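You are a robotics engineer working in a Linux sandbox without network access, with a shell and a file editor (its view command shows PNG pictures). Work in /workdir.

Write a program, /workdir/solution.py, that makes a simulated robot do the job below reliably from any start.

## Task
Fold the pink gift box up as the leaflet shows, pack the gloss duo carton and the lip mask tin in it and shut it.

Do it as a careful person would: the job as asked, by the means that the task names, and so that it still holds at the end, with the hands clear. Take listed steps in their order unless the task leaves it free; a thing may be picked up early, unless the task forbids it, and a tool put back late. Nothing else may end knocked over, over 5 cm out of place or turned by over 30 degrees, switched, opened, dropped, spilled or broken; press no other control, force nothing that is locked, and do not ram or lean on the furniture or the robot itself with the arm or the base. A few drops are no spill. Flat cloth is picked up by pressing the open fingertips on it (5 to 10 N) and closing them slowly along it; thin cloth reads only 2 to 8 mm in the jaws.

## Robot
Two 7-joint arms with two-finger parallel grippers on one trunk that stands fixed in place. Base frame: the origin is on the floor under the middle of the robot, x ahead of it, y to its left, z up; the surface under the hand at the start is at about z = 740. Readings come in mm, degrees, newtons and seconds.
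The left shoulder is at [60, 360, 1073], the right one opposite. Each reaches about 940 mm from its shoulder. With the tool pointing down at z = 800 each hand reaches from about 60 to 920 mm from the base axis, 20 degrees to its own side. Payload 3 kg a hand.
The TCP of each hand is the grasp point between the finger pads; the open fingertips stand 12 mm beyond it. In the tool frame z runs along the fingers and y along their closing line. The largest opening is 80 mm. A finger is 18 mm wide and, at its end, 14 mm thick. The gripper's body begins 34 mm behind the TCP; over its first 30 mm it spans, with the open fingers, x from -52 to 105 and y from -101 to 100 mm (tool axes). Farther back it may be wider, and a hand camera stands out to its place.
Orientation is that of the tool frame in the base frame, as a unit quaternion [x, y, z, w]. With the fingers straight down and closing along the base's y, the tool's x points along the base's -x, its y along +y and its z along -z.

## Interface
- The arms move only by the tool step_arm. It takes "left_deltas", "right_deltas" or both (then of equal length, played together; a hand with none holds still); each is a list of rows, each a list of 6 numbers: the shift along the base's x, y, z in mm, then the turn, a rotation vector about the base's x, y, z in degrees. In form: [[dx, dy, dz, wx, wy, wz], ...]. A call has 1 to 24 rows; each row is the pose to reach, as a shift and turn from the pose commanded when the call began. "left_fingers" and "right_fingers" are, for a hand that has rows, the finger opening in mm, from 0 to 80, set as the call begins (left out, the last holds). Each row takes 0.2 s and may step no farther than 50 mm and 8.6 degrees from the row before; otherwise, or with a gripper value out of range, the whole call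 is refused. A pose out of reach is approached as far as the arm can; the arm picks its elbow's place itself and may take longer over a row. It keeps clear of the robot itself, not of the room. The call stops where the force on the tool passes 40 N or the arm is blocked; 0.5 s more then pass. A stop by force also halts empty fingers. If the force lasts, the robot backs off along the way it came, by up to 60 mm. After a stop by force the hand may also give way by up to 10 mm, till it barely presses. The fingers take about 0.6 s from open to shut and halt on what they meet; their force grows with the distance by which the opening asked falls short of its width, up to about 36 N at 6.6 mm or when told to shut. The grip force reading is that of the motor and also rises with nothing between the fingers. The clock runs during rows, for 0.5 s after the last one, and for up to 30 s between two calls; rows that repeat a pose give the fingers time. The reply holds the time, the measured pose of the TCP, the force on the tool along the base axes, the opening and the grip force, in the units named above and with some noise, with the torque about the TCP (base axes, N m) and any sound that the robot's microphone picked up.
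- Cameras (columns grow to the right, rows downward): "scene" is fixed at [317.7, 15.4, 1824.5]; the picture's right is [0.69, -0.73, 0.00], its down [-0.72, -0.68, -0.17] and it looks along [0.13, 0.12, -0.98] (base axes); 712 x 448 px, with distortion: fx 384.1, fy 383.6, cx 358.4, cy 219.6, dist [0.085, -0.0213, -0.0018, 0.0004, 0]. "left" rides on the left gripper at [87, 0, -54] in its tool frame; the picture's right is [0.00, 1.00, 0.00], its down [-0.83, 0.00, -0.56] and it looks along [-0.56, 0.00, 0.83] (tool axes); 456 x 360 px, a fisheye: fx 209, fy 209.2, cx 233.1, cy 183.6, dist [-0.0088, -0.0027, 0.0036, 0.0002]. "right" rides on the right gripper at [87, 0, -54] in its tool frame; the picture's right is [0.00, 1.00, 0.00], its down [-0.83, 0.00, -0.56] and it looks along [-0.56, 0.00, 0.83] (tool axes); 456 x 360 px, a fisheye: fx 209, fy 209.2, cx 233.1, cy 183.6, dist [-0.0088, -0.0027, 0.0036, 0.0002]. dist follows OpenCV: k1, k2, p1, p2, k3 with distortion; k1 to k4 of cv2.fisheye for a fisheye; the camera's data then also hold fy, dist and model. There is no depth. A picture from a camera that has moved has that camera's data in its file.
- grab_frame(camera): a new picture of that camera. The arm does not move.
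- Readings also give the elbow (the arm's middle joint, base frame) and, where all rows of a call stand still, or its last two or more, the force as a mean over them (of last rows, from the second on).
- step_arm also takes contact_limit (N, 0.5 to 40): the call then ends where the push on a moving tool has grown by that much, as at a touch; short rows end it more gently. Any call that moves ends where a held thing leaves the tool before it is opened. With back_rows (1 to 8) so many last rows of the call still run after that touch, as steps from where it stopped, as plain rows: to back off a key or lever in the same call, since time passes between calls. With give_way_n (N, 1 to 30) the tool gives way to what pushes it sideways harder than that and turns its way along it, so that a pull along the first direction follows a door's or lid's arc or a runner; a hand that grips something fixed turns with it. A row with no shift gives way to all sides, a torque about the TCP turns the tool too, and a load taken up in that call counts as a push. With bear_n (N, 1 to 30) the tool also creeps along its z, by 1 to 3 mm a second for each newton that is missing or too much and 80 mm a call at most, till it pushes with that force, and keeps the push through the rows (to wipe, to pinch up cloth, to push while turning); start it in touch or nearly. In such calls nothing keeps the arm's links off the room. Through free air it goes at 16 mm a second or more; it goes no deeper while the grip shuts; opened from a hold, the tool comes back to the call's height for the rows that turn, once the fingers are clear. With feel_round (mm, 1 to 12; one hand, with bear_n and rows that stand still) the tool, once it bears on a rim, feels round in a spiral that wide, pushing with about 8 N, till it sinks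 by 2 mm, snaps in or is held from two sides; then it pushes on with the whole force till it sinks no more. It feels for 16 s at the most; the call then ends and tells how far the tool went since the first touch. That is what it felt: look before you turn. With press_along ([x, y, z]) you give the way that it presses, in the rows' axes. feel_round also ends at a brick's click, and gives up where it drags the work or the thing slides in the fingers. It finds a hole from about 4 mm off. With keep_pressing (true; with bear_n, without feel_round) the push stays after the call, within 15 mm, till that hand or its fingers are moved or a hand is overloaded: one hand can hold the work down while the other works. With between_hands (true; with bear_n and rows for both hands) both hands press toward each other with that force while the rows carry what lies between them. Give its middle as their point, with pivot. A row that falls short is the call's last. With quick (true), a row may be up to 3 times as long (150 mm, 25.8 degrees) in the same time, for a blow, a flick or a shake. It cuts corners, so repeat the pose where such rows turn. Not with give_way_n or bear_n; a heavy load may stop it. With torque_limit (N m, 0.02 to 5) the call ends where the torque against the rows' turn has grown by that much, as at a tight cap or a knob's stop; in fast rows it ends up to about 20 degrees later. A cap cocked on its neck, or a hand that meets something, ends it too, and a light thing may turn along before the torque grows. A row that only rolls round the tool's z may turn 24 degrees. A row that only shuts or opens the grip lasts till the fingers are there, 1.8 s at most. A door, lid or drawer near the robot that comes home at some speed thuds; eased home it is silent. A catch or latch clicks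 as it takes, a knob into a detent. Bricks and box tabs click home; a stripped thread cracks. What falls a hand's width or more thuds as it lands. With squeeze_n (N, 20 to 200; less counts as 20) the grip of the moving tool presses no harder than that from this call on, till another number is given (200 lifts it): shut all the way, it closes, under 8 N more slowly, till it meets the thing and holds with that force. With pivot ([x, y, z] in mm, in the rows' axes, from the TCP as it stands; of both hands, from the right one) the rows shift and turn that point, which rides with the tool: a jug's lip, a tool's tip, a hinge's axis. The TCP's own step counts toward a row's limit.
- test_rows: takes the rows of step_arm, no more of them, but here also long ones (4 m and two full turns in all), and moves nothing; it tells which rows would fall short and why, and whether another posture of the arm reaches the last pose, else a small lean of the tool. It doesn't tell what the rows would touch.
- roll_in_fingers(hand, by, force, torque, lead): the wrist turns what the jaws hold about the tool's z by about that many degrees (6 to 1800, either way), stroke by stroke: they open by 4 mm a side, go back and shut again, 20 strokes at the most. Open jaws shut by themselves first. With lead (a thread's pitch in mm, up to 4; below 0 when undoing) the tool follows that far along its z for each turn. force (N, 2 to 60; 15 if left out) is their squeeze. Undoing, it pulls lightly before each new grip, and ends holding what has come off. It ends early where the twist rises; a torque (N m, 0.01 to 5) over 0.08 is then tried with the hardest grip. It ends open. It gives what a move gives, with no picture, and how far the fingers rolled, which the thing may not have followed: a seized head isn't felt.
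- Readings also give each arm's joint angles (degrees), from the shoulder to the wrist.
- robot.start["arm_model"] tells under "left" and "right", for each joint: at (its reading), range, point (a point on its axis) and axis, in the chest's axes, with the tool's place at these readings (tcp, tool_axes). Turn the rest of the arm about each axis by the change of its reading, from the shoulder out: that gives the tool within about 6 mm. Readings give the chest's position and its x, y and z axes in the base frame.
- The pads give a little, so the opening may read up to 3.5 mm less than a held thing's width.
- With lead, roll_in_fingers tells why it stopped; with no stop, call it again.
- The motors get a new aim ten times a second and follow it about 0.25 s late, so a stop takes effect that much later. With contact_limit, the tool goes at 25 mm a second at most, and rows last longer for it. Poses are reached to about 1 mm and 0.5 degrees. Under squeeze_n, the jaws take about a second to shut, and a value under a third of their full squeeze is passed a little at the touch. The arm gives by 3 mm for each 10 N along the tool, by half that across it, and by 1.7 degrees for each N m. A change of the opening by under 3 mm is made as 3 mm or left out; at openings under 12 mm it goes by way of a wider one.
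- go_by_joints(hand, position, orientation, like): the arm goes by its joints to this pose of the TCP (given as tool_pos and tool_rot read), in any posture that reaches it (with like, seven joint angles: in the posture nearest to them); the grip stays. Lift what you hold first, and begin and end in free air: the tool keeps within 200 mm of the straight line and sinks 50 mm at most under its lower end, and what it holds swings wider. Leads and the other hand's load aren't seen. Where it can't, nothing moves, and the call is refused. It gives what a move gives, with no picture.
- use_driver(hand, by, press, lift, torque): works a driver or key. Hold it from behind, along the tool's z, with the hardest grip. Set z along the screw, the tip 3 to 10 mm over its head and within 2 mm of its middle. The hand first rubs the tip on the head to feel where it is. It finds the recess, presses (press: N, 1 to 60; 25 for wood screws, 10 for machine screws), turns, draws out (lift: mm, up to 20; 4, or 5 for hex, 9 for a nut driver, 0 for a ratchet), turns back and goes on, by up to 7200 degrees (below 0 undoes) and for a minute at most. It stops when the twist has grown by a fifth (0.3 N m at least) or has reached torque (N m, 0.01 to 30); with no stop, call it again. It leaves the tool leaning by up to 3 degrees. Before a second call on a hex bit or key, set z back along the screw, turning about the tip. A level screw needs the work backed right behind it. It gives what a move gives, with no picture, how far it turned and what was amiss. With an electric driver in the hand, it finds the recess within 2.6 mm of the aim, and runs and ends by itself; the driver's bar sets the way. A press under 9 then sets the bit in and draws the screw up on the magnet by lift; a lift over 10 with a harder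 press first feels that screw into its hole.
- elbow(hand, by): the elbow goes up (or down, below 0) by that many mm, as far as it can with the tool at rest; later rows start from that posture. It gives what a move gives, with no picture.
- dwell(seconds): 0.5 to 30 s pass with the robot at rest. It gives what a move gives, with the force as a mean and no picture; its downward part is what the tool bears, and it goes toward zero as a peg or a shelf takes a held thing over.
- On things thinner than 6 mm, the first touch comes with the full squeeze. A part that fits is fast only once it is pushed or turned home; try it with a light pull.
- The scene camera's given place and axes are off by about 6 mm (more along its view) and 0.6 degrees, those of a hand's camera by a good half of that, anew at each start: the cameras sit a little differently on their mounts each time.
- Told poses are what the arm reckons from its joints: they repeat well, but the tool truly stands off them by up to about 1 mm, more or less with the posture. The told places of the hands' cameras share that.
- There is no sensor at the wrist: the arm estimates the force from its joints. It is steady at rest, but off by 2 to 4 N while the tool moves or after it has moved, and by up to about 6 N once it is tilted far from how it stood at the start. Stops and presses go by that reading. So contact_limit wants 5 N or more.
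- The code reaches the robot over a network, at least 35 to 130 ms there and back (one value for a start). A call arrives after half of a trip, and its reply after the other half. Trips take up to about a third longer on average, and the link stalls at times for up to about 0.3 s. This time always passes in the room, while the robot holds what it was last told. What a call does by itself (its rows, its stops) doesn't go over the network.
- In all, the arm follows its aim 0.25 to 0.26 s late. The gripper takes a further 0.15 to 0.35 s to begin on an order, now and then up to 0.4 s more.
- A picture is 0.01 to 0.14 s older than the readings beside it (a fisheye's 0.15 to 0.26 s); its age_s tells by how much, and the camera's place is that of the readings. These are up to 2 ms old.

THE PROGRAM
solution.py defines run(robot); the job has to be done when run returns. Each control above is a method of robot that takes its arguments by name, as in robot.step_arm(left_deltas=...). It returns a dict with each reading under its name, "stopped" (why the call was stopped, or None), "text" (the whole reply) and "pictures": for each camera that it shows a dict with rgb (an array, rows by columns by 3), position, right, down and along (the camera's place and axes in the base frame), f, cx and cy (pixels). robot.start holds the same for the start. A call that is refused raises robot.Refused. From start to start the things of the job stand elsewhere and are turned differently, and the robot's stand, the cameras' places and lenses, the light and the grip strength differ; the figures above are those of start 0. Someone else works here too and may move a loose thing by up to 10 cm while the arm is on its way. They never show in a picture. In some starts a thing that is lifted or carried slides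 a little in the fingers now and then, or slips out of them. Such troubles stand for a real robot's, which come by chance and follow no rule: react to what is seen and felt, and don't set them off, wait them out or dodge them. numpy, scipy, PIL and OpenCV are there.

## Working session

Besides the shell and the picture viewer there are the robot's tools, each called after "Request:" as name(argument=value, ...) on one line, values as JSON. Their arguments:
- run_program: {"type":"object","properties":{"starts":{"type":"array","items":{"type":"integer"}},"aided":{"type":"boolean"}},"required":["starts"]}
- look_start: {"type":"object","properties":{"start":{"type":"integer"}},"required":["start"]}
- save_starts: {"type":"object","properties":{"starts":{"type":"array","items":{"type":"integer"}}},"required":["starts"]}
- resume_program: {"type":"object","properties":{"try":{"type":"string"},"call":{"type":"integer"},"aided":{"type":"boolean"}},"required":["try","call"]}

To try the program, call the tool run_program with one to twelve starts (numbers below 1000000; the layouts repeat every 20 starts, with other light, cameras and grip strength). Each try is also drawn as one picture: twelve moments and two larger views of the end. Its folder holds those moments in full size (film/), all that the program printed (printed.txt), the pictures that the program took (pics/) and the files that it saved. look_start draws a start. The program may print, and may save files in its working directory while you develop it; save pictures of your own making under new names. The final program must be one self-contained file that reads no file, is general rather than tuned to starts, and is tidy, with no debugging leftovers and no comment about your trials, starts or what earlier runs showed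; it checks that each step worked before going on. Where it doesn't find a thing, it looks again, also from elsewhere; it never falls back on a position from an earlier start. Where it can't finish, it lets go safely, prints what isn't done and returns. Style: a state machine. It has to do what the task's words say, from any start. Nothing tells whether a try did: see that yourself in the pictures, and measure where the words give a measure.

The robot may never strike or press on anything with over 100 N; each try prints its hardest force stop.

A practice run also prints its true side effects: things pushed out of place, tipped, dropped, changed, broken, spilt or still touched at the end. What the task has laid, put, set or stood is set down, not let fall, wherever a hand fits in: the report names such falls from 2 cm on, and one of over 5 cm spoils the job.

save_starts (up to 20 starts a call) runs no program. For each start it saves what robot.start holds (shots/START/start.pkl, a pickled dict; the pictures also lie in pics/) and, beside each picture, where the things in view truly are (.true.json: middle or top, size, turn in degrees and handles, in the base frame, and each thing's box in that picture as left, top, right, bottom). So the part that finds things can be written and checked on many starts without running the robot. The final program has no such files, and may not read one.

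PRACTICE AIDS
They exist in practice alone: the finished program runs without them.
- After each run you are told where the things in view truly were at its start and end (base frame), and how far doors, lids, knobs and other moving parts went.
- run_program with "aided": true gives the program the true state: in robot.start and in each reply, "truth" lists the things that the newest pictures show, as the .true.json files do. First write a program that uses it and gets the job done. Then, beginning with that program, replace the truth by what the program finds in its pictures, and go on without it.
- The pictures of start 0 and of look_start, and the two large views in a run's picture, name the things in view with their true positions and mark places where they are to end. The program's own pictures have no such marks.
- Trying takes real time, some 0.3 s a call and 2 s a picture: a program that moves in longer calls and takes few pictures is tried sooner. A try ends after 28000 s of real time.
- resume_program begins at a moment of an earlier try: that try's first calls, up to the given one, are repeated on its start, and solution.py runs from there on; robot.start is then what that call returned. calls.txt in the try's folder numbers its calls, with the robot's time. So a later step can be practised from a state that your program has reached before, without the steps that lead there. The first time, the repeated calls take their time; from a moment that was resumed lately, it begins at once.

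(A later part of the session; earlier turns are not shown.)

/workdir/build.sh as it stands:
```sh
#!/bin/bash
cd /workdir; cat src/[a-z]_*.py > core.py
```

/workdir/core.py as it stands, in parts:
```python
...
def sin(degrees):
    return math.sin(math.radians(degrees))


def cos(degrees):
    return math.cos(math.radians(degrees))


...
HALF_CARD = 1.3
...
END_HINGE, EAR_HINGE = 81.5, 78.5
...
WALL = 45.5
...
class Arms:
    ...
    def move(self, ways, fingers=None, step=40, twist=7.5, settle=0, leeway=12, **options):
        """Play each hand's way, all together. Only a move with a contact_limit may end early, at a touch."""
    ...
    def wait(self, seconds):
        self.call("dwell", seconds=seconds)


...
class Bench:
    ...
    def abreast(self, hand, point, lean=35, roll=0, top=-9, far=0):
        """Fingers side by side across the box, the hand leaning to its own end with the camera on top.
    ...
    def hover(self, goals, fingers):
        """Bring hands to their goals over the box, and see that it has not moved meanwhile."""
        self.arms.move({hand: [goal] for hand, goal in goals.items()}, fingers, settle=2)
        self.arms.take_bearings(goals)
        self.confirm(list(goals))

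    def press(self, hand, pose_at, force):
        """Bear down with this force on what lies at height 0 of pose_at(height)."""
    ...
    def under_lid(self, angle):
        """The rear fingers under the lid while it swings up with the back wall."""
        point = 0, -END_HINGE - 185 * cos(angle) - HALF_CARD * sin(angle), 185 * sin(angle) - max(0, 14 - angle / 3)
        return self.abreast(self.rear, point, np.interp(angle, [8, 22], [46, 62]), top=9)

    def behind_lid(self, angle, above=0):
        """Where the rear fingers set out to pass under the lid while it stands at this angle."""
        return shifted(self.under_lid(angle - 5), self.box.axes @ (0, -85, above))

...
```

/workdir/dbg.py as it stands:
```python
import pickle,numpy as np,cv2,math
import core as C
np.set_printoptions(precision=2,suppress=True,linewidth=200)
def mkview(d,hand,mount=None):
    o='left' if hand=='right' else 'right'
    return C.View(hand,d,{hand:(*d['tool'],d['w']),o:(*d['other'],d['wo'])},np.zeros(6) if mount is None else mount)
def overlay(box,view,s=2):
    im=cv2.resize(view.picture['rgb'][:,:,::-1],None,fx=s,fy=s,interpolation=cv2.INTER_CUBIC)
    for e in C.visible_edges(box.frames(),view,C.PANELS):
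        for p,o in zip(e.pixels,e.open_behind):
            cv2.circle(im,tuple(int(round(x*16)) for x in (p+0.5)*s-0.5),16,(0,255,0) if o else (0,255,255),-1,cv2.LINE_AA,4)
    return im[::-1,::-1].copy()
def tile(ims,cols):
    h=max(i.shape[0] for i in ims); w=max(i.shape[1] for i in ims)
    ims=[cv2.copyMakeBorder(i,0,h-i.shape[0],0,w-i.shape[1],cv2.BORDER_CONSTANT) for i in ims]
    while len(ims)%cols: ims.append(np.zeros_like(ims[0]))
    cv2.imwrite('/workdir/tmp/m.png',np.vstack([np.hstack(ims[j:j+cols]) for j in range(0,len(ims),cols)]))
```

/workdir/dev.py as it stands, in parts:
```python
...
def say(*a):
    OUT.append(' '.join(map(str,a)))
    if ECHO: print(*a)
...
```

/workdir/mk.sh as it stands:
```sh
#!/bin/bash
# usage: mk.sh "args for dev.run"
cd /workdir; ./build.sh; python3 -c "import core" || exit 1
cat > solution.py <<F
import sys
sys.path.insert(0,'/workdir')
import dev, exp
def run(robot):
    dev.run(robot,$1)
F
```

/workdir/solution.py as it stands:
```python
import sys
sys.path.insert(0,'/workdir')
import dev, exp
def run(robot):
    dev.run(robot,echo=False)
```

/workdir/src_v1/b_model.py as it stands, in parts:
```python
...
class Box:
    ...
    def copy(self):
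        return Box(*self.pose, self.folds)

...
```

Request:
run_program(starts=[22,20,25,27,29,30], aided=true)

```text
start 22: the program ran to its end; ended at 961 s after 495 calls; force stops 0; side effects: duo carton is still touched; picture: runs/079_start22/film.png
truly, at the start (base frame, mm): pink gift box middle [534.0, 218.0, 741.0], turned 156.0 degrees; gloss duo carton middle [548.0, 523.0, 749.0], turned -50.0 degrees; pink gift box inside top [533.0, 216.0, 743.0], turned 156.0 degrees; lip mask tin middle [487.0, -190.0, 749.0], turned -99.0 degrees; pink gift box left lid wing middle [544.0, -13.0, 741.0], turned to 0.0 degrees (shut 90.0, open 0.0); pink gift box lid flap middle [411.0, -53.0, 741.0], turned to 0.0 degrees (shut 90.0, open 0.0); pink gift box lid middle [450.0, 33.0, 741.0], turned to 0.0 degrees (shut 90.0, open 0.0); pink gift box left back ear middle [595.0, 77.0, 741.0], turned to 0.0 degrees (shut 90.0, open 0.0); pink gift box back wall middle [491.0, 123.0, 741.0], turned to -0.0 degrees (shut 90.0, open 0.0); pink gift box right lid wing middle [354.0, 73.0, 741.0], turned to 0.0 degrees (shut 90.0, open 0.0); pink gift box right front ear middle [474.0, 362.0, 741.0], turned to -0.0 degrees (shut 90.0, open 0.0); pink gift box right back ear middle [387.0, 171.0, 741.0], turned to 0.0 degrees (shut 90.0, open 0.0); pink gift box right side middle [430.0, 265.0, 741.0], turned to 0.0 degrees (shut 90.0, open 0.0); pink gift box left side middle [638.0, 171.0, 741.0], turned to 0.0 degrees (shut 90.0, open 0.0); pink gift box wall top middle [587.0, 337.0, 741.0], turned to -0.0 degrees (shut 90.0, open 0.0); pink gift box inner wall middle [598.0, 360.0, 741.0], turned to 0.0 degrees (shut 90.0, open 0.0)
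truly, at the end (base frame, mm): pink gift box middle [539.0, 169.0, 741.0], turned -180.0 degrees; gloss duo carton middle [566.0, 334.0, 763.0], turned -90.0 degrees; pink gift box inside top [539.0, 168.0, 743.0], turned -180.0 degrees; lip mask tin middle [501.0, -346.0, 749.0], turned -99.0 degrees; pink gift box front wall middle [539.0, 251.0, 764.0], turned to 89.4 degrees (shut 90.0, open 0.0); pink gift box wall top middle [539.0, 248.0, 786.0], turned to 91.4 degrees (shut 90.0, open 0.0); pink gift box inner wall middle [539.0, 244.0, 764.0], turned to 87.7 degrees (shut 90.0, open 0.0); pink gift box left side middle [631.0, 170.0, 764.0], turned to 89.3 degrees (shut 90.0, open 0.0); pink gift box lid flap middle [539.0, -55.0, 891.0], turned to 49.9 degrees (shut 90.0, open 0.0); pink gift box right side middle [447.0, 169.0, 764.0], turned to 89.3 degrees (shut 90.0, open 0.0); pink gift box left back ear middle [605.0, 89.0, 764.0], turned to 84.5 degrees (shut 90.0, open 0.0); pink gift box right back ear middle [473.0, 89.0, 764.0], turned to 84.7 degrees (shut 90.0, open 0.0); pink gift box lid middle [539.0, -5.0, 817.0], turned to 19.7 degrees (shut 90.0, open 0.0); pink gift box back wall middle [539.0, 68.0, 752.0], turned to 26.8 degrees (shut 90.0, open 0.0); pink gift box left lid wing middle [624.0, 6.0, 831.0], turned to 95.5 degrees (shut 90.0, open 0.0); pink gift box right lid wing middle [453.0, 5.0, 831.0], turned to 92.9 degrees (shut 90.0, open 0.0)
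truly, parts that move: pink gift box left lid wing turns from 90 (shut) to 0 (open) degrees: 0 at the start, 0 to 164.7 on the way, 95.5 at the end; pink gift box lid flap turns from 90 (shut) to 0 (open) degrees: 0 at the start, 0 to 89.4 on the way, 49.9 at the end; pink gift box lid turns from 90 (shut) to 0 (open) degrees: 0 at the start, -0.7 to 41.7 on the way, 19.7 at the end; pink gift box left back ear turns from 90 (shut) to 0 (open) degrees: 0 at the start, -17.1 to 146.5 on the way, 84.5 at the end; pink gift box back wall turns from 90 (shut) to 0 (open) degrees: -0 at the start, -1.2 to 61.8 on the way, 26.8 at the end; pink gift box right lid wing turns from 90 (shut) to 0 (open) degrees: 0 at the start, 0 to 160.4 on the way, 92.9 at the end; pink gift box right front ear turns from 90 (shut) to 0 (open) degrees: -0 at the start, -19.7 to 147.8 on the way, 89.6 at the end; pink gift box right back ear turns from 90 (shut) to 0 (open) degrees: 0 at the start, -20 to 147 on the way, 84.7 at the end
Trouble at 'raise_back': the box is away from its station
Trouble at 'raise_back': the box is away from its station
Trouble at 'raise_back': the box is away from its station
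Trouble at 'pack': the box is away from its station
Trouble at 'pack': the arm stopped in row 8 (left hand): the held thing left the tool; the commanded pose is 
Trouble at 'pack': the box is not to be made out
Trouble at 'pack': the box is not to be made out
Trouble at 'pack': the box is not to be made out
Trouble at 'pack': the box is not to be made out
495 GiveUp('the box is not to be made out') [('run', 101), ('run', 89)]

start 20: the program ran to its end; ended at 771 s after 420 calls; force stops 0; side effects: none; picture: runs/079_start20/film.png
truly, at the start (base frame, mm): pink gift box middle [541.0, 71.0, 741.0], turned 180.0 degrees; gloss duo carton middle [520.0, 392.0, 749.0], turned 58.0 degrees; pink gift box inside top [541.0, 70.0, 743.0], turned 180.0 degrees; lip mask tin middle [532.0, -317.0, 749.0], turned -88.0 degrees; pink gift box lid flap middle [541.0, -226.0, 741.0], turned to 0.0 degrees (shut 90.0, open 0.0); pink gift box inner wall middle [541.0, 227.0, 741.0], turned to 0.0 degrees (shut 90.0, open 0.0); pink gift box lid middle [541.0, -132.0, 741.0], turned to 0.0 degrees (shut 90.0, open 0.0); pink gift box left lid wing middle [645.0, -135.0, 741.0], turned to 0.0 degrees (shut 90.0, open 0.0); pink gift box wall top middle [541.0, 202.0, 741.0], turned to -0.0 degrees (shut 90.0, open 0.0); pink gift box left front ear middle [655.0, 178.0, 741.0], turned to -0.0 degrees (shut 90.0, open 0.0); pink gift box front wall middle [541.0, 176.0, 741.0], turned to -0.0 degrees (shut 90.0, open 0.0); pink gift box right lid wing middle [436.0, -135.0, 741.0], turned to 0.0 degrees (shut 90.0, open 0.0); pink gift box back wall middle [541.0, -33.0, 741.0], turned to -0.0 degrees (shut 90.0, open 0.0); pink gift box right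 front ear middle [427.0, 178.0, 741.0], turned to -0.0 degrees (shut 90.0, open 0.0); pink gift box left back ear middle [655.0, -32.0, 741.0], turned to 0.0 degrees (shut 90.0, open 0.0); pink gift box left side middle [655.0, 71.0, 741.0], turned to 0.0 degrees (shut 90.0, open 0.0)
truly, at the end (base frame, mm): pink gift box middle [575.0, 177.0, 741.0], turned -179.0 degrees; pink gift box inside top [575.0, 176.0, 743.0], turned -179.0 degrees; pink gift box wall top middle [574.0, 256.0, 787.0], turned to 85.7 degrees (shut 90.0, open 0.0); pink gift box front wall middle [574.0, 259.0, 764.0], turned to 89.4 degrees (shut 90.0, open 0.0); pink gift box inner wall middle [574.0, 252.0, 765.0], turned to 94.1 degrees (shut 90.0, open 0.0); pink gift box lid flap middle [574.0, 248.0, 765.0], turned to 84.8 degrees (shut 90.0, open 0.0); pink gift box lid middle [575.0, 170.0, 785.0], turned to 94.0 degrees (shut 90.0, open 0.0); pink gift box left side middle [667.0, 179.0, 764.0], turned to 89.4 degrees (shut 90.0, open 0.0); pink gift box right lid wing middle [489.0, 172.0, 767.0], turned to 92.2 degrees (shut 90.0, open 0.0); pink gift box right side middle [483.0, 176.0, 764.0], turned to 89.4 degrees (shut 90.0, open 0.0); pink gift box back wall middle [576.0, 95.0, 764.0], turned to 87.3 degrees (shut 90.0, open 0.0); dishtowel middle [774.0, 676.0, 759.0], its own corners [[747.0, 761.0, 743.0], [668.0, 603.0, 743.0], [862.0, 585.0, 743.0], [810.0, 812.0, 743.0]], 31% lying open; gift box leaflet middle [922.0, 109.0, 873.0], turned -103.0 degrees
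truly, parts that move: pink gift box lid flap turns from 90 (shut) to 0 (open) degrees: 0 at the start, 0 to 98.8 on the way, 84.8 at the end; pink gift box inner wall turns from 90 (shut) to 0 (open) degrees: 0 at the start, -2.9 to 107.8 on the way, 94.1 at the end; pink gift box lid turns from 90 (shut) to 0 (open) degrees: 0 at the start, -0.4 to 94 on the way, 94 at the end; pink gift box left lid wing turns from 90 (shut) to 0 (open) degrees: 0 at the start, 0 to 163.8 on the way, 94.4 at the end; pink gift box wall top turns from 90 (shut) to 0 (open) degrees: -0 at the start, -0 to 135.3 on the way, 85.7 at the end; pink gift box left front ear turns from 90 (shut) to 0 (open) degrees: -0 at the start, -15.7 to 148 on the way, 89.6 at the end; pink gift box front wall turns from 90 (shut) to 0 (open) degrees: -0 at the start, -0.1 to 91 on the way, 89.4 at the end; pink gift box right lid wing turns from 90 (shut) to 0 (open) degrees: 0 at the start, 0 to 160 on the way, 92.2 at the end
DONE 420

start 25: the program ran to its end; ended at 780 s after 412 calls; force stops 0; side effects: none; picture: runs/079_start25/film.png
truly, at the start (base frame, mm): pink gift box middle [474.0, 166.0, 741.0], turned 179.0 degrees; gloss duo carton middle [440.0, 441.0, 749.0], turned -19.0 degrees; pink gift box inside top [473.0, 164.0, 743.0], turned 179.0 degrees; lip mask tin middle [425.0, -233.0, 749.0], turned -98.0 degrees; pink gift box left lid wing middle [573.0, -42.0, 741.0], turned to 0.0 degrees (shut 90.0, open 0.0); pink gift box lid flap middle [467.0, -132.0, 741.0], turned to 0.0 degrees (shut 90.0, open 0.0); pink gift box lid middle [469.0, -37.0, 741.0], turned to 0.0 degrees (shut 90.0, open 0.0); pink gift box left back ear middle [585.0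, 60.0, 741.0], turned to 0.0 degrees (shut 90.0, open 0.0); pink gift box back wall middle [471.0, 62.0, 741.0], turned to -0.0 degrees (shut 90.0, open 0.0); pink gift box right lid wing middle [365.0, -38.0, 741.0], turned to 0.0 degrees (shut 90.0, open 0.0); pink gift box inner wall middle [477.0, 322.0, 741.0], turned to 0.0 degrees (shut 90.0, open 0.0); pink gift box wall top middle [476.0, 296.0, 741.0], turned to -0.0 degrees (shut 90.0, open 0.0); pink gift box left front ear middle [590.0, 270.0, 741.0], turned to -0.0 degrees (shut 90.0, open 0.0); pink gift box left side middle [588.0, 163.0, 741.0], turned to 0.0 degrees (shut 90.0, open 0.0); pink gift box right back ear middle [357.0, 65.0, 741.0], turned to 0.0 degrees (shut 90.0, open 0.0); pink gift box front wall middle [476.0, 270.0, 741.0], turned to -0.0 degrees (shut 90.0, open 0.0)
truly, at the end (base frame, mm): pink gift box inside top [548.0, 173.0, 743.0], turned -180.0 degrees; pink gift box wall top middle [548.0, 253.0, 787.0], turned to 85.2 degrees (shut 90.0, open 0.0); pink gift box front wall middle [548.0, 256.0, 764.0], turned to 89.4 degrees (shut 90.0, open 0.0); pink gift box inner wall middle [548.0, 249.0, 765.0], turned to 93.9 degrees (shut 90.0, open 0.0); pink gift box lid flap middle [548.0, 245.0, 765.0], turned to 85.7 degrees (shut 90.0, open 0.0); pink gift box lid middle [548.0, 167.0, 785.0], turned to 93.8 degrees (shut 90.0, open 0.0); pink gift box left side middle [640.0, 175.0, 764.0], turned to 89.3 degrees (shut 90.0, open 0.0); pink gift box right lid wing middle [462.0, 170.0, 768.0], turned to 92.3 degrees (shut 90.0, open 0.0); pink gift box right side middle [457.0, 174.0, 764.0], turned to 89.3 degrees (shut 90.0, open 0.0); pink gift box back wall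 middle [549.0, 92.0, 764.0], turned to 87.3 degrees (shut 90.0, open 0.0); gift box leaflet middle [801.0, 163.0, 873.0], turned -88.0 degrees; dishtowel middle [674.0, 726.0, 759.0], its own corners [[647.0, 811.0, 743.0], [567.0, 653.0, 743.0], [762.0, 635.0, 743.0], [710.0, 862.0, 743.0]], 31% lying open
truly, parts that move: pink gift box left lid wing turns from 90 (shut) to 0 (open) degrees: 0 at the start, 0 to 164.3 on the way, 95.1 at the end; pink gift box lid flap turns from 90 (shut) to 0 (open) degrees: 0 at the start, 0 to 106.5 on the way, 85.7 at the end; pink gift box lid turns from 90 (shut) to 0 (open) degrees: 0 at the start, -0.5 to 93.8 on the way, 93.8 at the end; pink gift box left back ear turns from 90 (shut) to 0 (open) degrees: 0 at the start, -17.1 to 146.2 on the way, 89.5 at the end; pink gift box back wall turns from 90 (shut) to 0 (open) degrees: -0 at the start, -1.7 to 90.5 on the way, 87.3 at the end; pink gift box right lid wing turns from 90 (shut) to 0 (open) degrees: 0 at the start, 0 to 159.7 on the way, 92.3 at the end; pink gift box inner wall turns from 90 (shut) to 0 (open) degrees: 0 at the start, -1.8 to 108.6 on the way, 93.9 at the end; pink gift box wall top turns from 90 (shut) to 0 (open) degrees: -0 at the start, -0 to 134.4 on the way, 85.2 at the end
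Trouble at 'clear_goods': the lip mask tin is not between the fingers
DONE 412

start 27: the program ran to its end; ended at 901 s after 484 calls; force stops 0; side effects: none; picture: runs/079_start27/film.png
truly, at the start (base frame, mm): pink gift box middle [613.0, -3.0, 741.0], turned -13.0 degrees; gloss duo carton middle [491.0, 360.0, 749.0], turned -19.0 degrees; pink gift box inside top [613.0, -1.0, 743.0], turned -13.0 degrees; lip mask tin middle [583.0, -324.0, 749.0], turned -105.0 degrees; pink gift box inner wall middle [578.0, -155.0, 741.0], turned to 0.0 degrees (shut 90.0, open 0.0); pink gift box lid middle [658.0, 195.0, 741.0], turned to 0.0 degrees (shut 90.0, open 0.0); pink gift box left lid wing middle [558.0, 221.0, 741.0], turned to 0.0 degrees (shut 90.0, open 0.0); pink gift box right front ear middle [700.0, -133.0, 741.0], turned to -0.0 degrees (shut 90.0, open 0.0); pink gift box wall top middle [583.0, -130.0, 741.0], turned to -0.0 degrees (shut 90.0, open 0.0); pink gift box front wall middle [589.0, -105.0, 741.0], turned to -0.0 degrees (shut 90.0, open 0.0); pink gift box back wall middle [636.0, 99.0, 741.0], turned to -0.0 degrees (shut 90.0, open 0.0); pink gift box lid flap middle [680.0, 287.0, 741.0], turned to 0.0 degrees (shut 90.0, open 0.0); pink gift box left back ear middle [525.0, 124.0, 741.0], turned to 0.0 degrees (shut 90.0, open 0.0); pink gift box right lid wing middle [761.0, 175.0, 741.0], turned to 0.0 degrees (shut 90.0, open 0.0); pink gift box right side middle [724.0, -29.0, 741.0], turned to 0.0 degrees (shut 90.0, open 0.0); pink gift box left front ear middle [478.0, -81.0, 741.0], turned to -0.0 degrees (shut 90.0, open 0.0)
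truly, at the end (base frame, mm): pink gift box inside top [572.0, -179.0, 743.0], turned -1.0 degrees; pink gift box wall top middle [571.0, -259.0, 786.0], turned to 92.0 degrees (shut 90.0, open 0.0); pink gift box front wall middle [571.0, -262.0, 764.0], turned to 89.4 degrees (shut 90.0, open 0.0); pink gift box inner wall middle [571.0, -255.0, 764.0], turned to 87.1 degrees (shut 90.0, open 0.0); pink gift box lid flap middle [571.0, -251.0, 764.0], turned to 85.2 degrees (shut 90.0, open 0.0); pink gift box lid middle [572.0, -173.0, 784.0], turned to 94.3 degrees (shut 90.0, open 0.0); pink gift box right side middle [663.0, -181.0, 764.0], turned to 89.5 degrees (shut 90.0, open 0.0); pink gift box left lid wing middle [485.0, -175.0, 767.0], turned to 90.8 degrees (shut 90.0, open 0.0); pink gift box left side middle [480.0, -180.0, 764.0], turned to 89.5 degrees (shut 90.0, open 0.0); pink gift box back wall middle [573.0, -98.0, 764.0], turned to 87.3 degrees (shut 90.0, open 0.0); gift box leaflet middle [922.0, 88.0, 873.0], turned -108.0 degrees
truly, parts that move: pink gift box inner wall turns from 90 (shut) to 0 (open) degrees: 0 at the start, -1.6 to 108.4 on the way, 87.1 at the end; pink gift box lid turns from 90 (shut) to 0 (open) degrees: 0 at the start, -0.5 to 94.3 on the way, 94.3 at the end; pink gift box left lid wing turns from 90 (shut) to 0 (open) degrees: 0 at the start, 0 to 158.1 on the way, 90.8 at the end; pink gift box right front ear turns from 90 (shut) to 0 (open) degrees: -0 at the start, -18.4 to 147.5 on the way, 89.6 at the end; pink gift box wall top turns from 90 (shut) to 0 (open) degrees: -0 at the start, -0 to 135 on the way, 92 at the end; pink gift box front wall turns from 90 (shut) to 0 (open) degrees: -0 at the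 start, -0.1 to 91.7 on the way, 89.4 at the end; pink gift box back wall turns from 90 (shut) to 0 (open) degrees: -0 at the start, -3.2 to 90.5 on the way, 87.3 at the end; pink gift box lid flap turns from 90 (shut) to 0 (open) degrees: 0 at the start, 0 to 101.6 on the way, 85.2 at the end
Trouble at 'raise_back': the box is away from its station
Trouble at 'raise_back': the box is away from its station
Trouble at 'raise_back': the box is away from its station
DONE 484

start 29: the program ran to its end; ended at 762 s after 407 calls; force stops 0; side effects: none; picture: runs/079_start29/film.png
truly, at the start (base frame, mm): pink gift box middle [502.0, 143.0, 741.0], turned 157.0 degrees; gloss duo carton middle [547.0, 485.0, 749.0], turned -95.0 degrees; pink gift box inside top [501.0, 142.0, 743.0], turned 157.0 degrees; lip mask tin middle [482.0, -210.0, 749.0], turned -79.0 degrees; pink gift box right front ear middle [437.0, 285.0, 741.0], turned to -0.0 degrees (shut 90.0, open 0.0); pink gift box lid middle [423.0, -45.0, 741.0], turned to 0.0 degrees (shut 90.0, open 0.0); pink gift box lid flap middle [387.0, -132.0, 741.0], turned to 0.0 degrees (shut 90.0, open 0.0); pink gift box inner wall middle [561.0, 287.0, 741.0], turned to 0.0 degrees (shut 90.0, open 0.0); pink gift box right lid wing middle [326.0, -7.0, 741.0], turned to 0.0 degrees (shut 90.0, open 0.0); pink gift box wall top middle [552.0, 263.0, 741.0], turned to -0.0 degrees (shut 90.0, open 0.0); pink gift box left lid wing middle [519.0, -87.0, 741.0], turned to 0.0 degrees (shut 90.0, open 0.0); pink gift box front wall middle [542.0, 239.0, 741.0], turned to -0.0 degrees (shut 90.0, open 0.0); pink gift box back wall middle [461.0, 47.0, 741.0], turned to -0.0 degrees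 (shut 90.0, open 0.0); pink gift box right side middle [396.0, 187.0, 741.0], turned to 0.0 degrees (shut 90.0, open 0.0); pink gift box right back ear middle [357.0, 91.0, 741.0], turned to 0.0 degrees (shut 90.0, open 0.0); pink gift box left back ear middle [567.0, 4.0, 741.0], turned to 0.0 degrees (shut 90.0, open 0.0)
truly, at the end (base frame, mm): pink gift box inside top [573.0, 173.0, 743.0], turned -179.0 degrees; pink gift box wall top middle [572.0, 253.0, 787.0], turned to 85.5 degrees (shut 90.0, open 0.0); pink gift box front wall middle [572.0, 257.0, 764.0], turned to 89.4 degrees (shut 90.0, open 0.0); pink gift box inner wall middle [572.0, 250.0, 765.0], turned to 94.2 degrees (shut 90.0, open 0.0); pink gift box lid flap middle [572.0, 245.0, 763.0], turned to 84.2 degrees (shut 90.0, open 0.0); pink gift box lid middle [573.0, 168.0, 784.0], turned to 94.6 degrees (shut 90.0, open 0.0); pink gift box left side middle [665.0, 176.0, 764.0], turned to 89.5 degrees (shut 90.0, open 0.0); pink gift box right side middle [481.0, 174.0, 764.0], turned to 89.5 degrees (shut 90.0, open 0.0); pink gift box back wall middle [574.0, 92.0, 764.0], turned to 87.3 degrees (shut 90.0, open 0.0); gift box leaflet middle [858.0, 173.0, 873.0], turned -85.0 degrees
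truly, parts that move: pink gift box right front ear turns from 90 (shut) to 0 (open) degrees: -0 at the start, -22.6 to 150.2 on the way, 89.6 at the end; pink gift box lid turns from 90 (shut) to 0 (open) degrees: 0 at the start, -0.5 to 94.6 on the way, 94.6 at the end; pink gift box lid flap turns from 90 (shut) to 0 (open) degrees: 0 at the start, 0 to 98.1 on the way, 84.2 at the end; pink gift box inner wall turns from 90 (shut) to 0 (open) degrees: 0 at the start, -1.3 to 109.2 on the way, 94.2 at the end; pink gift box right lid wing turns from 90 (shut) to 0 (open) degrees: 0 at the start, 0 to 156.1 on the way, 90 at the end; pink gift box wall top turns from 90 (shut) to 0 (open) degrees: -0 at the start, -0 to 133.9 on the way, 85.5 at the end; pink gift box left lid wing turns from 90 (shut) to 0 (open) degrees: 0 at the start, 0 to 165.8 on the way, 95.5 at the end; pink gift box front wall turns from 90 (shut) to 0 (open) degrees: -0 at the start, -0.1 to 90.6 on the way, 89.4 at the end
DONE 407

start 30: the program ran to its end; ended at 746 s after 397 calls; force stops 0; side effects: none; picture: runs/079_start30/film.png
truly, at the start (base frame, mm): pink gift box middle [497.0, 185.0, 741.0], turned 153.0 degrees; gloss duo carton middle [506.0, 521.0, 749.0], turned -37.0 degrees; pink gift box inside top [496.0, 183.0, 743.0], turned 153.0 degrees; lip mask tin middle [451.0, -177.0, 749.0], turned -109.0 degrees; pink gift box right front ear middle [444.0, 332.0, 741.0], turned to -0.0 degrees (shut 90.0, open 0.0); pink gift box lid middle [404.0, 4.0, 741.0], turned to 0.0 degrees (shut 90.0, open 0.0); pink gift box lid flap middle [361.0, -80.0, 741.0], turned to 0.0 degrees (shut 90.0, open 0.0); pink gift box left lid wing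 middle [495.0, -46.0, 741.0], turned to 0.0 degrees (shut 90.0, open 0.0); pink gift box right side middle [395.0, 237.0, 741.0], turned to 0.0 degrees (shut 90.0, open 0.0); pink gift box wall top middle [556.0, 300.0, 741.0], turned to -0.0 degrees (shut 90.0, open 0.0); pink gift box inner wall middle [568.0, 323.0, 741.0], turned to 0.0 degrees (shut 90.0, open 0.0); pink gift box front wall middle [544.0, 277.0, 741.0], turned to -0.0 degrees (shut 90.0, open 0.0); pink gift box right lid wing middle [310.0, 49.0, 741.0], turned to 0.0 degrees (shut 90.0, open 0.0); pink gift box back wall middle [449.0, 92.0, 741.0], turned to -0.0 degrees (shut 90.0, open 0.0); pink gift box left back ear middle [551.0, 40.0, 741.0], turned to 0.0 degrees (shut 90.0, open 0.0); pink gift box right back ear middle [348.0, 144.0, 741.0], turned to 0.0 degrees (shut 90.0, open 0.0)
truly, at the end (base frame, mm): pink gift box middle [554.0, 176.0, 741.0], turned -179.0 degrees; pink gift box inside top [554.0, 175.0, 743.0], turned -179.0 degrees; pink gift box wall top middle [552.0, 255.0, 787.0], turned to 86.4 degrees (shut 90.0, open 0.0); pink gift box front wall middle [552.0, 258.0, 764.0], turned to 89.4 degrees (shut 90.0, open 0.0); pink gift box inner wall middle [552.0, 251.0, 765.0], turned to 93.1 degrees (shut 90.0, open 0.0); pink gift box lid flap middle [552.0, 247.0, 764.0], turned to 84.7 degrees (shut 90.0, open 0.0); pink gift box lid middle [554.0, 169.0, 784.0], turned to 94.4 degrees (shut 90.0, open 0.0); pink gift box left side middle [645.0, 178.0, 764.0], turned to 89.5 degrees (shut 90.0, open 0.0); pink gift box right side middle [462.0, 174.0, 764.0], turned to 89.5 degrees (shut 90.0, open 0.0); pink gift box back wall middle [555.0, 94.0, 764.0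], turned to 87.3 degrees (shut 90.0, open 0.0); gift box leaflet middle [804.0, 152.0, 873.0], turned -85.0 degrees; dishtowel middle [674.0, 776.0, 759.0], its own corners [[647.0, 861.0, 743.0], [568.0, 703.0, 743.0], [762.0, 685.0, 743.0], [710.0, 912.0, 743.0]], 31% lying open
truly, parts that move: pink gift box right front ear turns from 90 (shut) to 0 (open) degrees: -0 at the start, -23.5 to 147.8 on the way, 89.6 at the end; pink gift box lid turns from 90 (shut) to 0 (open) degrees: 0 at the start, -0.5 to 94.4 on the way, 94.4 at the end; pink gift box lid flap turns from 90 (shut) to 0 (open) degrees: 0 at the start, 0 to 97.5 on the way, 84.7 at the end; pink gift box left lid wing turns from 90 (shut) to 0 (open) degrees: 0 at the start, 0 to 164.4 on the way, 95 at the end; pink gift box right side turns from 90 (shut) to 0 (open) degrees: 0 at the start, 0 to 146.6 on the way, 89.5 at the end; pink gift box wall top turns from 90 (shut) to 0 (open) degrees: -0 at the start, -0 to 134.6 on the way, 86.4 at the end; pink gift box inner wall turns from 90 (shut) to 0 (open) degrees: 0 at the start, -2.6 to 109.1 on the way, 93.1 at the end; pink gift box front wall turns from 90 (shut) to 0 (open) degrees: -0 at the start, -0.1 to 90.5 on the way, 89.4 at the end
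DONE 397
```

```bash
cd /workdir && for s in 22 27; do echo == $s; sed -n '/start_back/,$p' runs/079_start$s/log.txt | cut -c1-200; done; for s in 20 25 29 30; do echo == $s; sed -n '/start_back/,/pack/p' runs/079_start$s/log.txt | cut -c1-200; done
```

```text
== 22
[290] t=541 start_back (540,169,90)
  305 err[ 1.1 -0.3  0.1] moved 1 B=27/27 P=48/50
[305] t=579 raise_back (540,168,90)
  318 err[ 0.6 -0.   0.2] moved 58 B=26/26 P=48/50 7s
!! 318 raise_back: the box is away from its station [1025]
     318 F (31,127,152) (0,2,1) w80 g0 L (32,-472,152) (2,1,0) w80 g0
[318] t=607 recover (539,226,90)
[322] t=618 move_box (539,226,90)
[332] t=636 raise_back (539,169,90)
  345 err[0.3 2.  0.1] moved 60 B=26/26 P=49/50 7s
!! 345 raise_back: the box is away from its station [1025]
     345 F (28,125,152) (-2,2,0) w80 g0 L (31,-474,152) (2,1,0) w80 g0
[345] t=663 recover (540,230,90)
[349] t=674 move_box (540,227,90)
  351 err[ 0.1 -2.6  0.3] moved 2 
[359] t=692 raise_back (539,169,90)
  374 err[ 0.8 -0.6 -0.1] moved 57 B=26/26 P=48/50 7s
!! 374 raise_back: the box is away from its station [1025]
     374 F (30,128,152) (1,5,0) w80 g0 L (31,-471,152) (2,3,1) w80 g0
[374] t=722 recover (539,226,90)
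[378] t=733 move_box (539,226,90)
  380 err[ 1.2 -3.5  0.1] moved 3 
[388] t=750 raise_back (539,169,90)
  401 err[ 1.5 -0.1  0.1] moved 58 B=42/28 L=0/21 P=52/50 9s
[401] t=778 pack (540,228,90)
!! 401 pack: the box is away from its station [1025]
     401 F (29,127,152) (1,4,0) w80 g0 L (31,-472,152) (2,1,-2) w80 g0
[401] t=778 recover (540,228,90)
  405 err[ 1.4 -0.8 -0. ] moved 1 B=43/28 L=0/21 2s
[405] t=791 move_box (539,227,90)
  407 err[ 0.5 -3.  -0.1] moved 2 B=43/28 L=0/21
  415 err[ 0.6 -0.2  0.1] moved 1 B=41/27 L=0/20 2s
[415] t=811 pack (540,169,90)
   # 424 ['stopped in row 8 (left hand): the held thing left the toolasured o']
!! 424 pack: the arm stopped in row 8 (left hand): the held thing left the tool; the commanded pose is now the measured one [973, 617]
     424 F (27,164,19) (0,2,0) w27 g0 L (30,-413,152) (2,2,1) w80 g0
[424] t=831 recover (540,169,90)
  431 err[ 0.5 -0.6  0.1] moved 0 B=41/27 L=0/20 2s
[431] t=843 pack (540,168,90)
!! 441 pack: the box is not to be made out [705, 68, 699]
     441 F (26,162,19) (0,3,-1) w46 g33 L (30,-414,152) (2,2,0) w80 g0
[441] t=863 recover (540,168,90)
   j446 l (83,-99,-87,134,-66,64,-209) m0 elbow 497 tool 80
   # 446 ['left hand out of reach, approached as far as the arm can: row 23 (row 23: joint 2, 7 at its end (1 i']
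   # 447 ['left hand out of reach, approached as far as the arm can: row 1 (row 1: joint 2, 7 at its end (1 is ']
  449 err[ 1.   0.1 -0. ] moved 1 B=41/27 L=0/20 2s
[449] t=877 pack (540,169,90)
   # 450 ['left hand out of reach, approached as far as the arm can: row 2 (row 2: joint 2, 7 at its end (1 is ']
!! 459 pack: the box is not to be made out [705, 68, 699]
     459 F (27,162,19) (-1,1,-2) w46 g32
[459] t=895 recover (540,169,90)
   j464 l (84,-99,-87,133,-65,65,-209) m0 elbow 279 tool 81
   # 464 ['left hand out of reach, approached as far as the arm can: row 23 (row 23: joint 2, 7 at its end (1 i']
   # 465 ['left hand out of reach, approached as far as the arm can: row 1 (row 1: joint 2, 7 at its end (1 is ']
  467 err[ 0.8  0.1 -0. ] moved 0 B=41/27 L=0/20 2s
[467] t=909 pack (540,169,90)
   # 468 ['left hand out of reach, approached as far as the arm can: row 2 (row 2: joint 2, 7 at its end (1 is ']
!! 477 pack: the box is not to be made out [705, 68, 699]
     477
[477] t=926 recover (540,169,90)
  485 err[0.7 0.2 0.1] moved 0 B=41/27 L=0/20 2s
[485] t=942 pack (540,169,90)
!! 495 pack: the box is not to be made out [705, 68, 699]
     495 F (27,162,19) (-1,0,-2) w46 g32 L (29,-414,152) (3,2,-1) w80 g0
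     495
== 27
[287] t=511 start_back (575,-168,-90)
  302 err[-0.3  1.4  0.6] moved 2 B=27/27 P=51/52
[302] t=549 raise_back (576,-166,-89)
  315 err[0.8 1.5 0.3] moved 56 B=26/27 P=50/52 7s
!! 315 raise_back: the box is away from its station [1025]
     315 F (29,129,151) (-1,0,1) w80 g0 L (36,-469,152) (-2,-1,-2) w80 g0
[315] t=576 recover (576,-221,-89)
[319] t=586 move_box (575,-222,-89)
[329] t=604 raise_back (575,-168,-90)
  343 err[-0.2 -1.1  0.6] moved 57 B=26/26 P=51/52 7s
!! 343 raise_back: the box is away from its station [1025]
     343 F (31,126,151) (0,0,2) w80 g0 L (33,-471,152) (-1,-1,-1) w80 g0
[343] t=632 recover (575,-226,-89)
[347] t=643 move_box (575,-225,-89)
  349 err[0.1 2.6 0.4] moved 2 
[357] t=660 raise_back (575,-168,-90)
  372 err[ 0.4 -1.5  0.4] moved 58 B=26/26 P=51/52 7s
!! 372 raise_back: the box is away from its station [1025]
     372 F (31,127,152) (0,2,3) w80 g0 L (34,-471,152) (-2,0,-1) w80 g0
[372] t=690 recover (574,-227,-90)
[376] t=701 move_box (574,-225,-90)
[386] t=719 raise_back (575,-168,-90)
  401 err[-0.   1.8  0.3] moved 4 B=40/42 P=48/52
[401] t=748 pack (574,-172,-90)
[444] t=821 bend_lid (574,-172,-90)
  458 err[0.1 1.5 0.3] moved 1 B=52/90 L=34/36
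[458] t=849 shut_lid (574,-173,-90)
  484 err[-0.1  1.5  0.6] moved 4 B=89/87 L=92/94 P=65/85 3s
== 20
[311] t=560 start_back (575,169,90)
  326 err[ 0.3 -0.9  0.1] moved 1 B=27/27 P=52/53
[326] t=597 raise_back (575,168,90)
  339 err[ 0.6 -1.2  0.2] moved 1 B=43/90 P=51/53
[339] t=625 pack (576,168,90)
== 25
[303] t=562 start_back (548,169,90)
  318 err[-0.1 -1.6  0.4] moved 1 B=27/27 P=51/53
[318] t=600 raise_back (548,167,90)
  331 err[ 0.9 -0.6  0.3] moved 1 B=43/90 P=54/53
[331] t=628 pack (549,167,90)
== 29
[293] t=535 start_back (575,169,90)
  308 err[-0.  -0.7  0.2] moved 2 B=27/27 P=51/53
[308] t=573 raise_back (575,167,90)
  322 err[-0.3 -0.3  0.2] moved 2 B=42/90 P=52/53
[322] t=602 pack (575,167,90)
== 30
[287] t=529 start_back (554,170,91)
  302 err[ 1.9  0.7 -0.1] moved 3 B=27/27 P=49/52
[302] t=567 raise_back (555,170,91)
  315 err[ 1.  -0.1  0. ] moved 2 B=42/90 P=49/52
[315] t=595 pack (555,169,91)
```

```bash
cd /workdir && cat > exp.py <<'E'
import dev, numpy as np
from core import *
class X(dev.Dev):
    def swing_lid(self, start, angle, rest):
        arms, rear = self.arms, self.rear
        for a in np.r_[start:angle:10, angle]:
            dev.say('a',a)
            arms.move({rear: [self.under_lid(a)]}, step=15,settle=1)
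        raise SystemExit
E
./mk.sh "resume=('079_start27',302),loud=('raise_back',),watch={'raise_back':('back','lid','flap')},cls=exp.X"
```

```text
(no output)
```

Request:
resume_program(try="079_start27", call=302, aided=true)

```text
start 27: the program ran to its end; ended at 570 s after 43 calls; force stops 0; side effects: gift box front is still touched; gift box lid is still touched; gift box flap is still touched; picture: runs/080_start27/film.png
truly, at the start (base frame, mm): pink gift box middle [613.0, -3.0, 741.0], turned -13.0 degrees; gloss duo carton middle [491.0, 360.0, 749.0], turned -19.0 degrees; pink gift box inside top [613.0, -1.0, 743.0], turned -13.0 degrees; lip mask tin middle [583.0, -324.0, 749.0], turned -105.0 degrees; pink gift box inner wall middle [578.0, -155.0, 741.0], turned to 0.0 degrees (shut 90.0, open 0.0); pink gift box lid middle [658.0, 195.0, 741.0], turned to 0.0 degrees (shut 90.0, open 0.0); pink gift box left lid wing middle [558.0, 221.0, 741.0], turned to 0.0 degrees (shut 90.0, open 0.0); pink gift box right front ear middle [700.0, -133.0, 741.0], turned to -0.0 degrees (shut 90.0, open 0.0); pink gift box wall top middle [583.0, -130.0, 741.0], turned to -0.0 degrees (shut 90.0, open 0.0); pink gift box front wall middle [589.0, -105.0, 741.0], turned to -0.0 degrees (shut 90.0, open 0.0); pink gift box back wall middle [636.0, 99.0, 741.0], turned to -0.0 degrees (shut 90.0, open 0.0); pink gift box lid flap middle [680.0, 287.0, 741.0], turned to 0.0 degrees (shut 90.0, open 0.0); pink gift box left back ear middle [525.0, 124.0, 741.0], turned to 0.0 degrees (shut 90.0, open 0.0); pink gift box right lid wing middle [761.0, 175.0, 741.0], turned to 0.0 degrees (shut 90.0, open 0.0); pink gift box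 right side middle [724.0, -29.0, 741.0], turned to 0.0 degrees (shut 90.0, open 0.0); pink gift box left front ear middle [478.0, -81.0, 741.0], turned to -0.0 degrees (shut 90.0, open 0.0)
truly, at the end (base frame, mm): pink gift box middle [578.0, -215.0, 782.0], turned 1.0 degrees; gloss duo carton middle [491.0, 360.0, 749.0], turned -19.0 degrees; pink gift box inside top [578.0, -215.0, 784.0], turned 1.0 degrees; lip mask tin middle [535.0, -405.0, 749.0], turned -105.0 degrees; pink gift box lid middle [576.0, -114.0, 941.0], turned to 3.0 degrees (shut 90.0, open 0.0); pink gift box inner wall middle [579.0, -291.0, 764.0], turned to 89.1 degrees (shut 90.0, open 0.0); pink gift box back wall middle [576.0, -138.0, 845.0], turned to 43.0 degrees (shut 90.0, open 0.0); pink gift box right lid wing middle [662.0, -128.0, 948.0], turned to 95.4 degrees (shut 90.0, open 0.0); pink gift box left lid wing middle [490.0, -131.0, 948.0], turned to 91.3 degrees (shut 90.0, open 0.0); pink gift box left side middle [486.0, -228.0, 802.0], turned to 89.2 degrees (shut 90.0, open 0.0); pink gift box right side middle [670.0, -225.0, 802.0], turned to 89.2 degrees (shut 90.0, open 0.0); pink gift box lid flap middle [576.0, -107.0, 1029.0], turned to 52.3 degrees (shut 90.0, open 0.0); pink gift box left back ear middle [510.0, -159.0, 842.0], turned to 85.3 degrees (shut 90.0, open 0.0); pink gift box right back ear middle [643.0, -157.0, 842.0], turned to 85.3 degrees (shut 90.0, open 0.0); gift box leaflet middle [922.0, 88.0, 873.0], turned -108.0 degrees
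truly, parts that move: pink gift box inner wall turns from 90 (shut) to 0 (open) degrees: 0 at the start, -1.6 to 108.4 on the way, 89.1 at the end; pink gift box lid turns from 90 (shut) to 0 (open) degrees: 0 at the start, -0.5 to 12.6 on the way, 3 at the end; pink gift box left lid wing turns from 90 (shut) to 0 (open) degrees: 0 at the start, 0 to 158.1 on the way, 91.3 at the end; pink gift box right front ear turns from 90 (shut) to 0 (open) degrees: -0 at the start, -18.4 to 147.5 on the way, 89.6 at the end; pink gift box wall top turns from 90 (shut) to 0 (open) degrees: -0 at the start, -0 to 135 on the way, 90 at the end; pink gift box front wall turns from 90 (shut) to 0 (open) degrees: -0 at the start, -0.1 to 91.7 on the way, 89.3 at the end; pink gift box back wall turns from 90 (shut) to 0 (open) degrees: -0 at the start, -3.2 to 62.3 on the way, 43 at the end; pink gift box lid flap turns from 90 (shut) to 0 (open) degrees: 0 at the start, 0 to 93.9 on the way, 52.3 at the end
[302] t=549 raise_back (576,-166,-89)
     303 F (1,102,135) (-1,0,2) w60 g0 L (30,-411,152) (-2,1,-1) w80 g0 B=27 L=-0 P=52 (0,1) t0
     306 F (1,76,94) (-1,-1,1) w60 g0 B=27 L=-0 P=52 (0,1) t0
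     310 F (0,75,59) (-1,0,4) w60 g0 B=27 L=-0 P=52 (0,1) t0
     313 F (2,76,56) (-1,2,16) w60 g0 B=27 L=-0 P=52 (0,1) t0
     316 L (0,-342,55) (-1,-1,-2) w40 g0 B=27 L=-0 P=52 (0,1) t0
a 21.832317388403684
     319 L (0,-257,55) (-2,2,-1) w40 g0 B=27 L=-0 P=52 (0,1) t0
a 31.832317388403684
     322 L (-1,-243,87) (-2,-1,-3) w40 g0 B=31 L=-0 P=52 (0,1) t0
a 41.83231738840368
     325 L (-1,-223,116) (-3,0,-1) w40 g0 B=40 L=2 P=52 (0,1) t0
a 51.83231738840368
     328 L (-1,-200,138) (-2,0,-1) w40 g0 B=47 L=4 P=52 (0,1) t1
a 61.83231738840368
     331 L (-1,-173,155) (-3,1,0) w40 g0 B=54 L=6 P=52 (-1,1) t3
a 71.83231738840368
     334 F (0,75,51) (-2,1,2) w60 g0 L (0,-144,168) (-2,-2,-2) w40 g0 B=40 L=3 P=52 (1,51) t11
a 81.83231738840368
     337 L (0,-112,175) (-2,-1,-2) w40 g0 B=40 L=3 P=52 (1,49) t17
a 91.83231738840368
     340 L (0,-80,177) (-4,-1,0) w40 g0 B=40 L=3 P=52 (1,49) t25
a 100.0
     343 L (0,-54,174) (-1,0,0) w40 g0 B=43 L=3 P=52 (1,49) t30
```

```bash
cd /workdir && ls tmp | head -80; ls tmp | grep -i leaf
```

```text
a.png
b.png
core_old.py
e1.py
fallback_v1.py
m.png
sc0.png
sc12.png
sc18.png
sc6.png
t1.py
t2.py
t3.py
t4.py
t5.py
t6.py
```

```bash
cd /workdir && cat t_leaf.py; ls runs | head -20; ls pics | head
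```

```text
from dbg import *
import time
for f in ('049_start101','049_start107','049_start116','048_start113'):
    D=pickle.load(open(f'runs/{f}/data.pkl','rb')); T=D['truth2']
    views=[mkview(D[k+'_'+h],h) for k in ('survey','home','std') for h in C.HANDS if k+'_'+h in D]
    t=time.time(); e=C.find_table_edge(views[:2]); l=C.find_leaflet_foot(views,e[:,0].mean()+250)
    print(e[[0,-1],:2].ravel(),l[[0,-1],:2].ravel(),len(l),time.time()-t,T.get('gift box leaflet',{}).get('centre'),T.get('gift box leaflet',{}).get('yaw'))
002_start12
003_start0
004_start0
005_start0
006_start0
007_start0
008_start0
009_start0
010_start0
011_start0
012_start0
013_start0
014_start0
015_start0
016_start0
017_start0
018_start0
019_start0
020_start0
021_start0
```

```bash
cd /workdir && ls runs/002_start12 runs/002_start12/pics runs/003_start0/pics; python3 - <<'E'
import cv2,glob
for f in sorted(glob.glob('runs/002_start12/pics/*.png')+glob.glob('runs/003_start0/pics/*.png')): print(f,cv2.imread(f).shape)
E
```

```text
runs/002_start12:
calls.txt
film
film.png
pics
printed.txt
solution.py

runs/002_start12/pics:
000_left.json
000_left.png
000_right.json
000_right.png
000_scene.json
000_scene.png
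003_right.json
003_right.png
006_right.json
006_right.png
008_right.json
008_right.png
010_right.json
010_right.png
012_right.json
012_right.png
015_right.json
015_right.png
019_right.json
019_right.png
022_right.json
022_right.png
024_right.json
024_right.png
027_right.json
027_right.png
029_scene.json
029_scene.png
031_right.json
031_right.png
034_right.json
034_right.png
036_right.json
036_right.png

runs/003_start0/pics:
000_left.json
000_left.png
000_right.json
000_right.png
000_scene.json
000_scene.png
029_right.json
029_right.png
032_right.json
032_right.png
036_right.json
036_right.png
039_right.json
039_right.png
043_right.json
043_right.png
runs/002_start12/pics/000_left.png (360, 456, 3)
runs/002_start12/pics/000_right.png (360, 456, 3)
runs/002_start12/pics/000_scene.png (448, 712, 3)
runs/002_start12/pics/003_right.png (360, 456, 3)
runs/002_start12/pics/006_right.png (360, 456, 3)
runs/002_start12/pics/008_right.png (360, 456, 3)
runs/002_start12/pics/010_right.png (360, 456, 3)
runs/002_start12/pics/012_right.png (360, 456, 3)
runs/002_start12/pics/015_right.png (360, 456, 3)
runs/002_start12/pics/019_right.png (360, 456, 3)
runs/002_start12/pics/022_right.png (360, 456, 3)
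runs/002_start12/pics/024_right.png (360, 456, 3)
runs/002_start12/pics/027_right.png (360, 456, 3)
runs/002_start12/pics/029_scene.png (448, 712, 3)
runs/002_start12/pics/031_right.png (360, 456, 3)
runs/002_start12/pics/034_right.png (360, 456, 3)
runs/002_start12/pics/036_right.png (360, 456, 3)
runs/003_start0/pics/000_left.png (360, 456, 3)
runs/003_start0/pics/000_right.png (360, 456, 3)
runs/003_start0/pics/000_scene.png (448, 712, 3)
runs/003_start0/pics/029_right.png (360, 456, 3)
runs/003_start0/pics/032_right.png (360, 456, 3)
runs/003_start0/pics/036_right.png (360, 456, 3)
runs/003_start0/pics/039_right.png (360, 456, 3)
runs/003_start0/pics/043_right.png (360, 456, 3)
```

```bash
cd /workdir && python3 - <<'E'
import cv2,glob,numpy as np
from dbg import tile
fs=sorted(glob.glob('runs/002_start12/pics/0*_right.png'))[1:7]
tile([cv2.imread(f)[::-1,::-1].copy() if 0 else cv2.imread(f) for f in fs],3)
E
```

```text
(no output)
```

View /workdir/tmp/m.png

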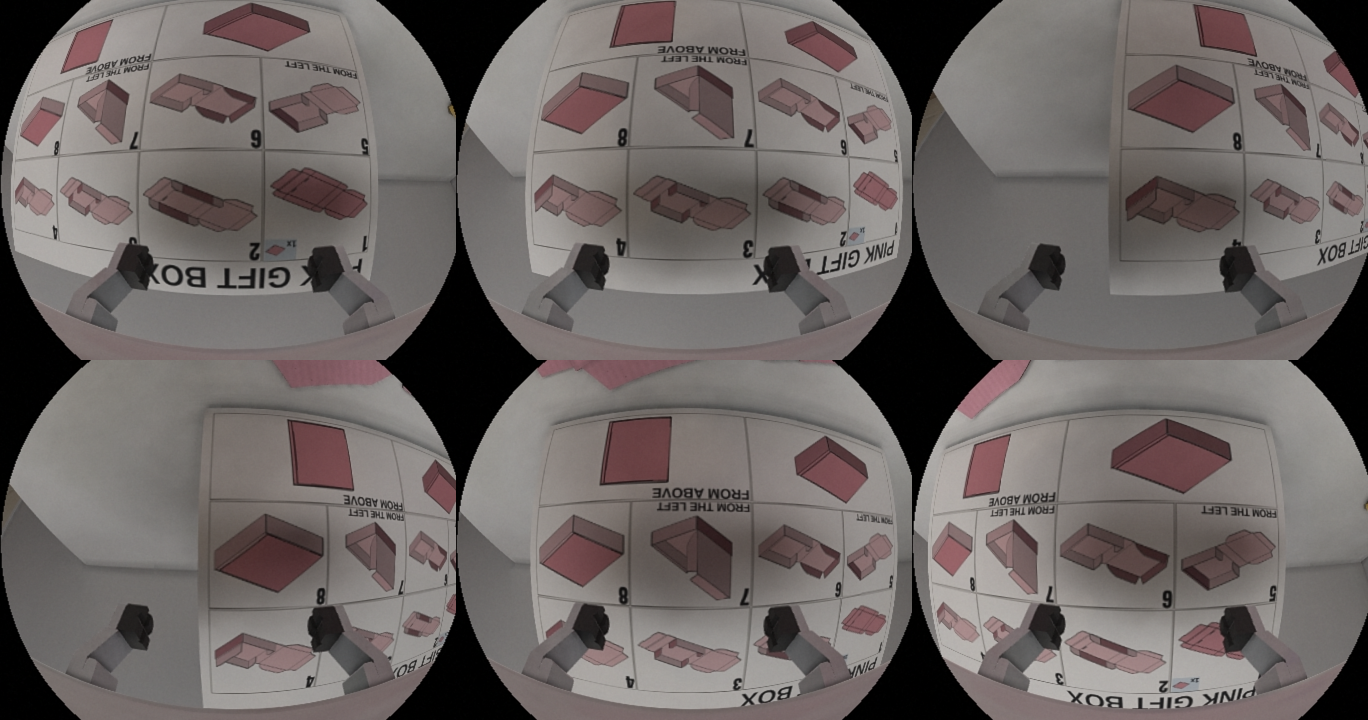

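```bash
cd /workdir && cat > exp.py <<'E'
import dev, numpy as np
from core import *
class X(dev.Dev):
    def steady_front(self):
        def pose_at(height):
            return self.abreast(self.front, (0, 68, WALL - 0.5 + height), 82)
        self.arms.move({self.front: [self.abreast(self.front, (0, 110, 130), 30)]}, {self.front: 60})
        self.hover({self.front: pose_at(40)}, {self.front: 60})
        self.press(self.front, pose_at, 22)
    def raise_back(self):
        def pushing(b):
            lean = 62 - b / 3
            off = HALF_CARD + 9 * abs(sin(lean - 90 + b))
            return self.abreast(rear, (0, -END_HINGE + 130 * sin(b) - off * cos(b), WALL + 130 * cos(b) + off * sin(b)), lean, top=0)
        arms, rear = self.arms, self.rear
        start=self.box.folds['back']
        self.steady_front()
        self.arms.move({self.rear: [self.behind_lid(start, 50), self.behind_lid(start)]}, {self.rear: 40})
        for p in [self.under_lid(a) for a in np.r_[start-5:96:10]] + [pushing(b) for b in range(12, 67, 9)]:
            arms.move({rear: [p]}, step=15,settle=1)
        arms.wait(3)
        arms.move({rear: [pushing(b) for b in (50, 35, 20, 5, -10)] + [self.abreast(rear, (0, -170, 200), 30)]}, step=20)
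        raise SystemExit
E
./mk.sh "resume=('079_start27',302),loud=('raise_back',),watch={'raise_back':('back','lid','flap')},cls=exp.X"
```

```text
(no output)
```

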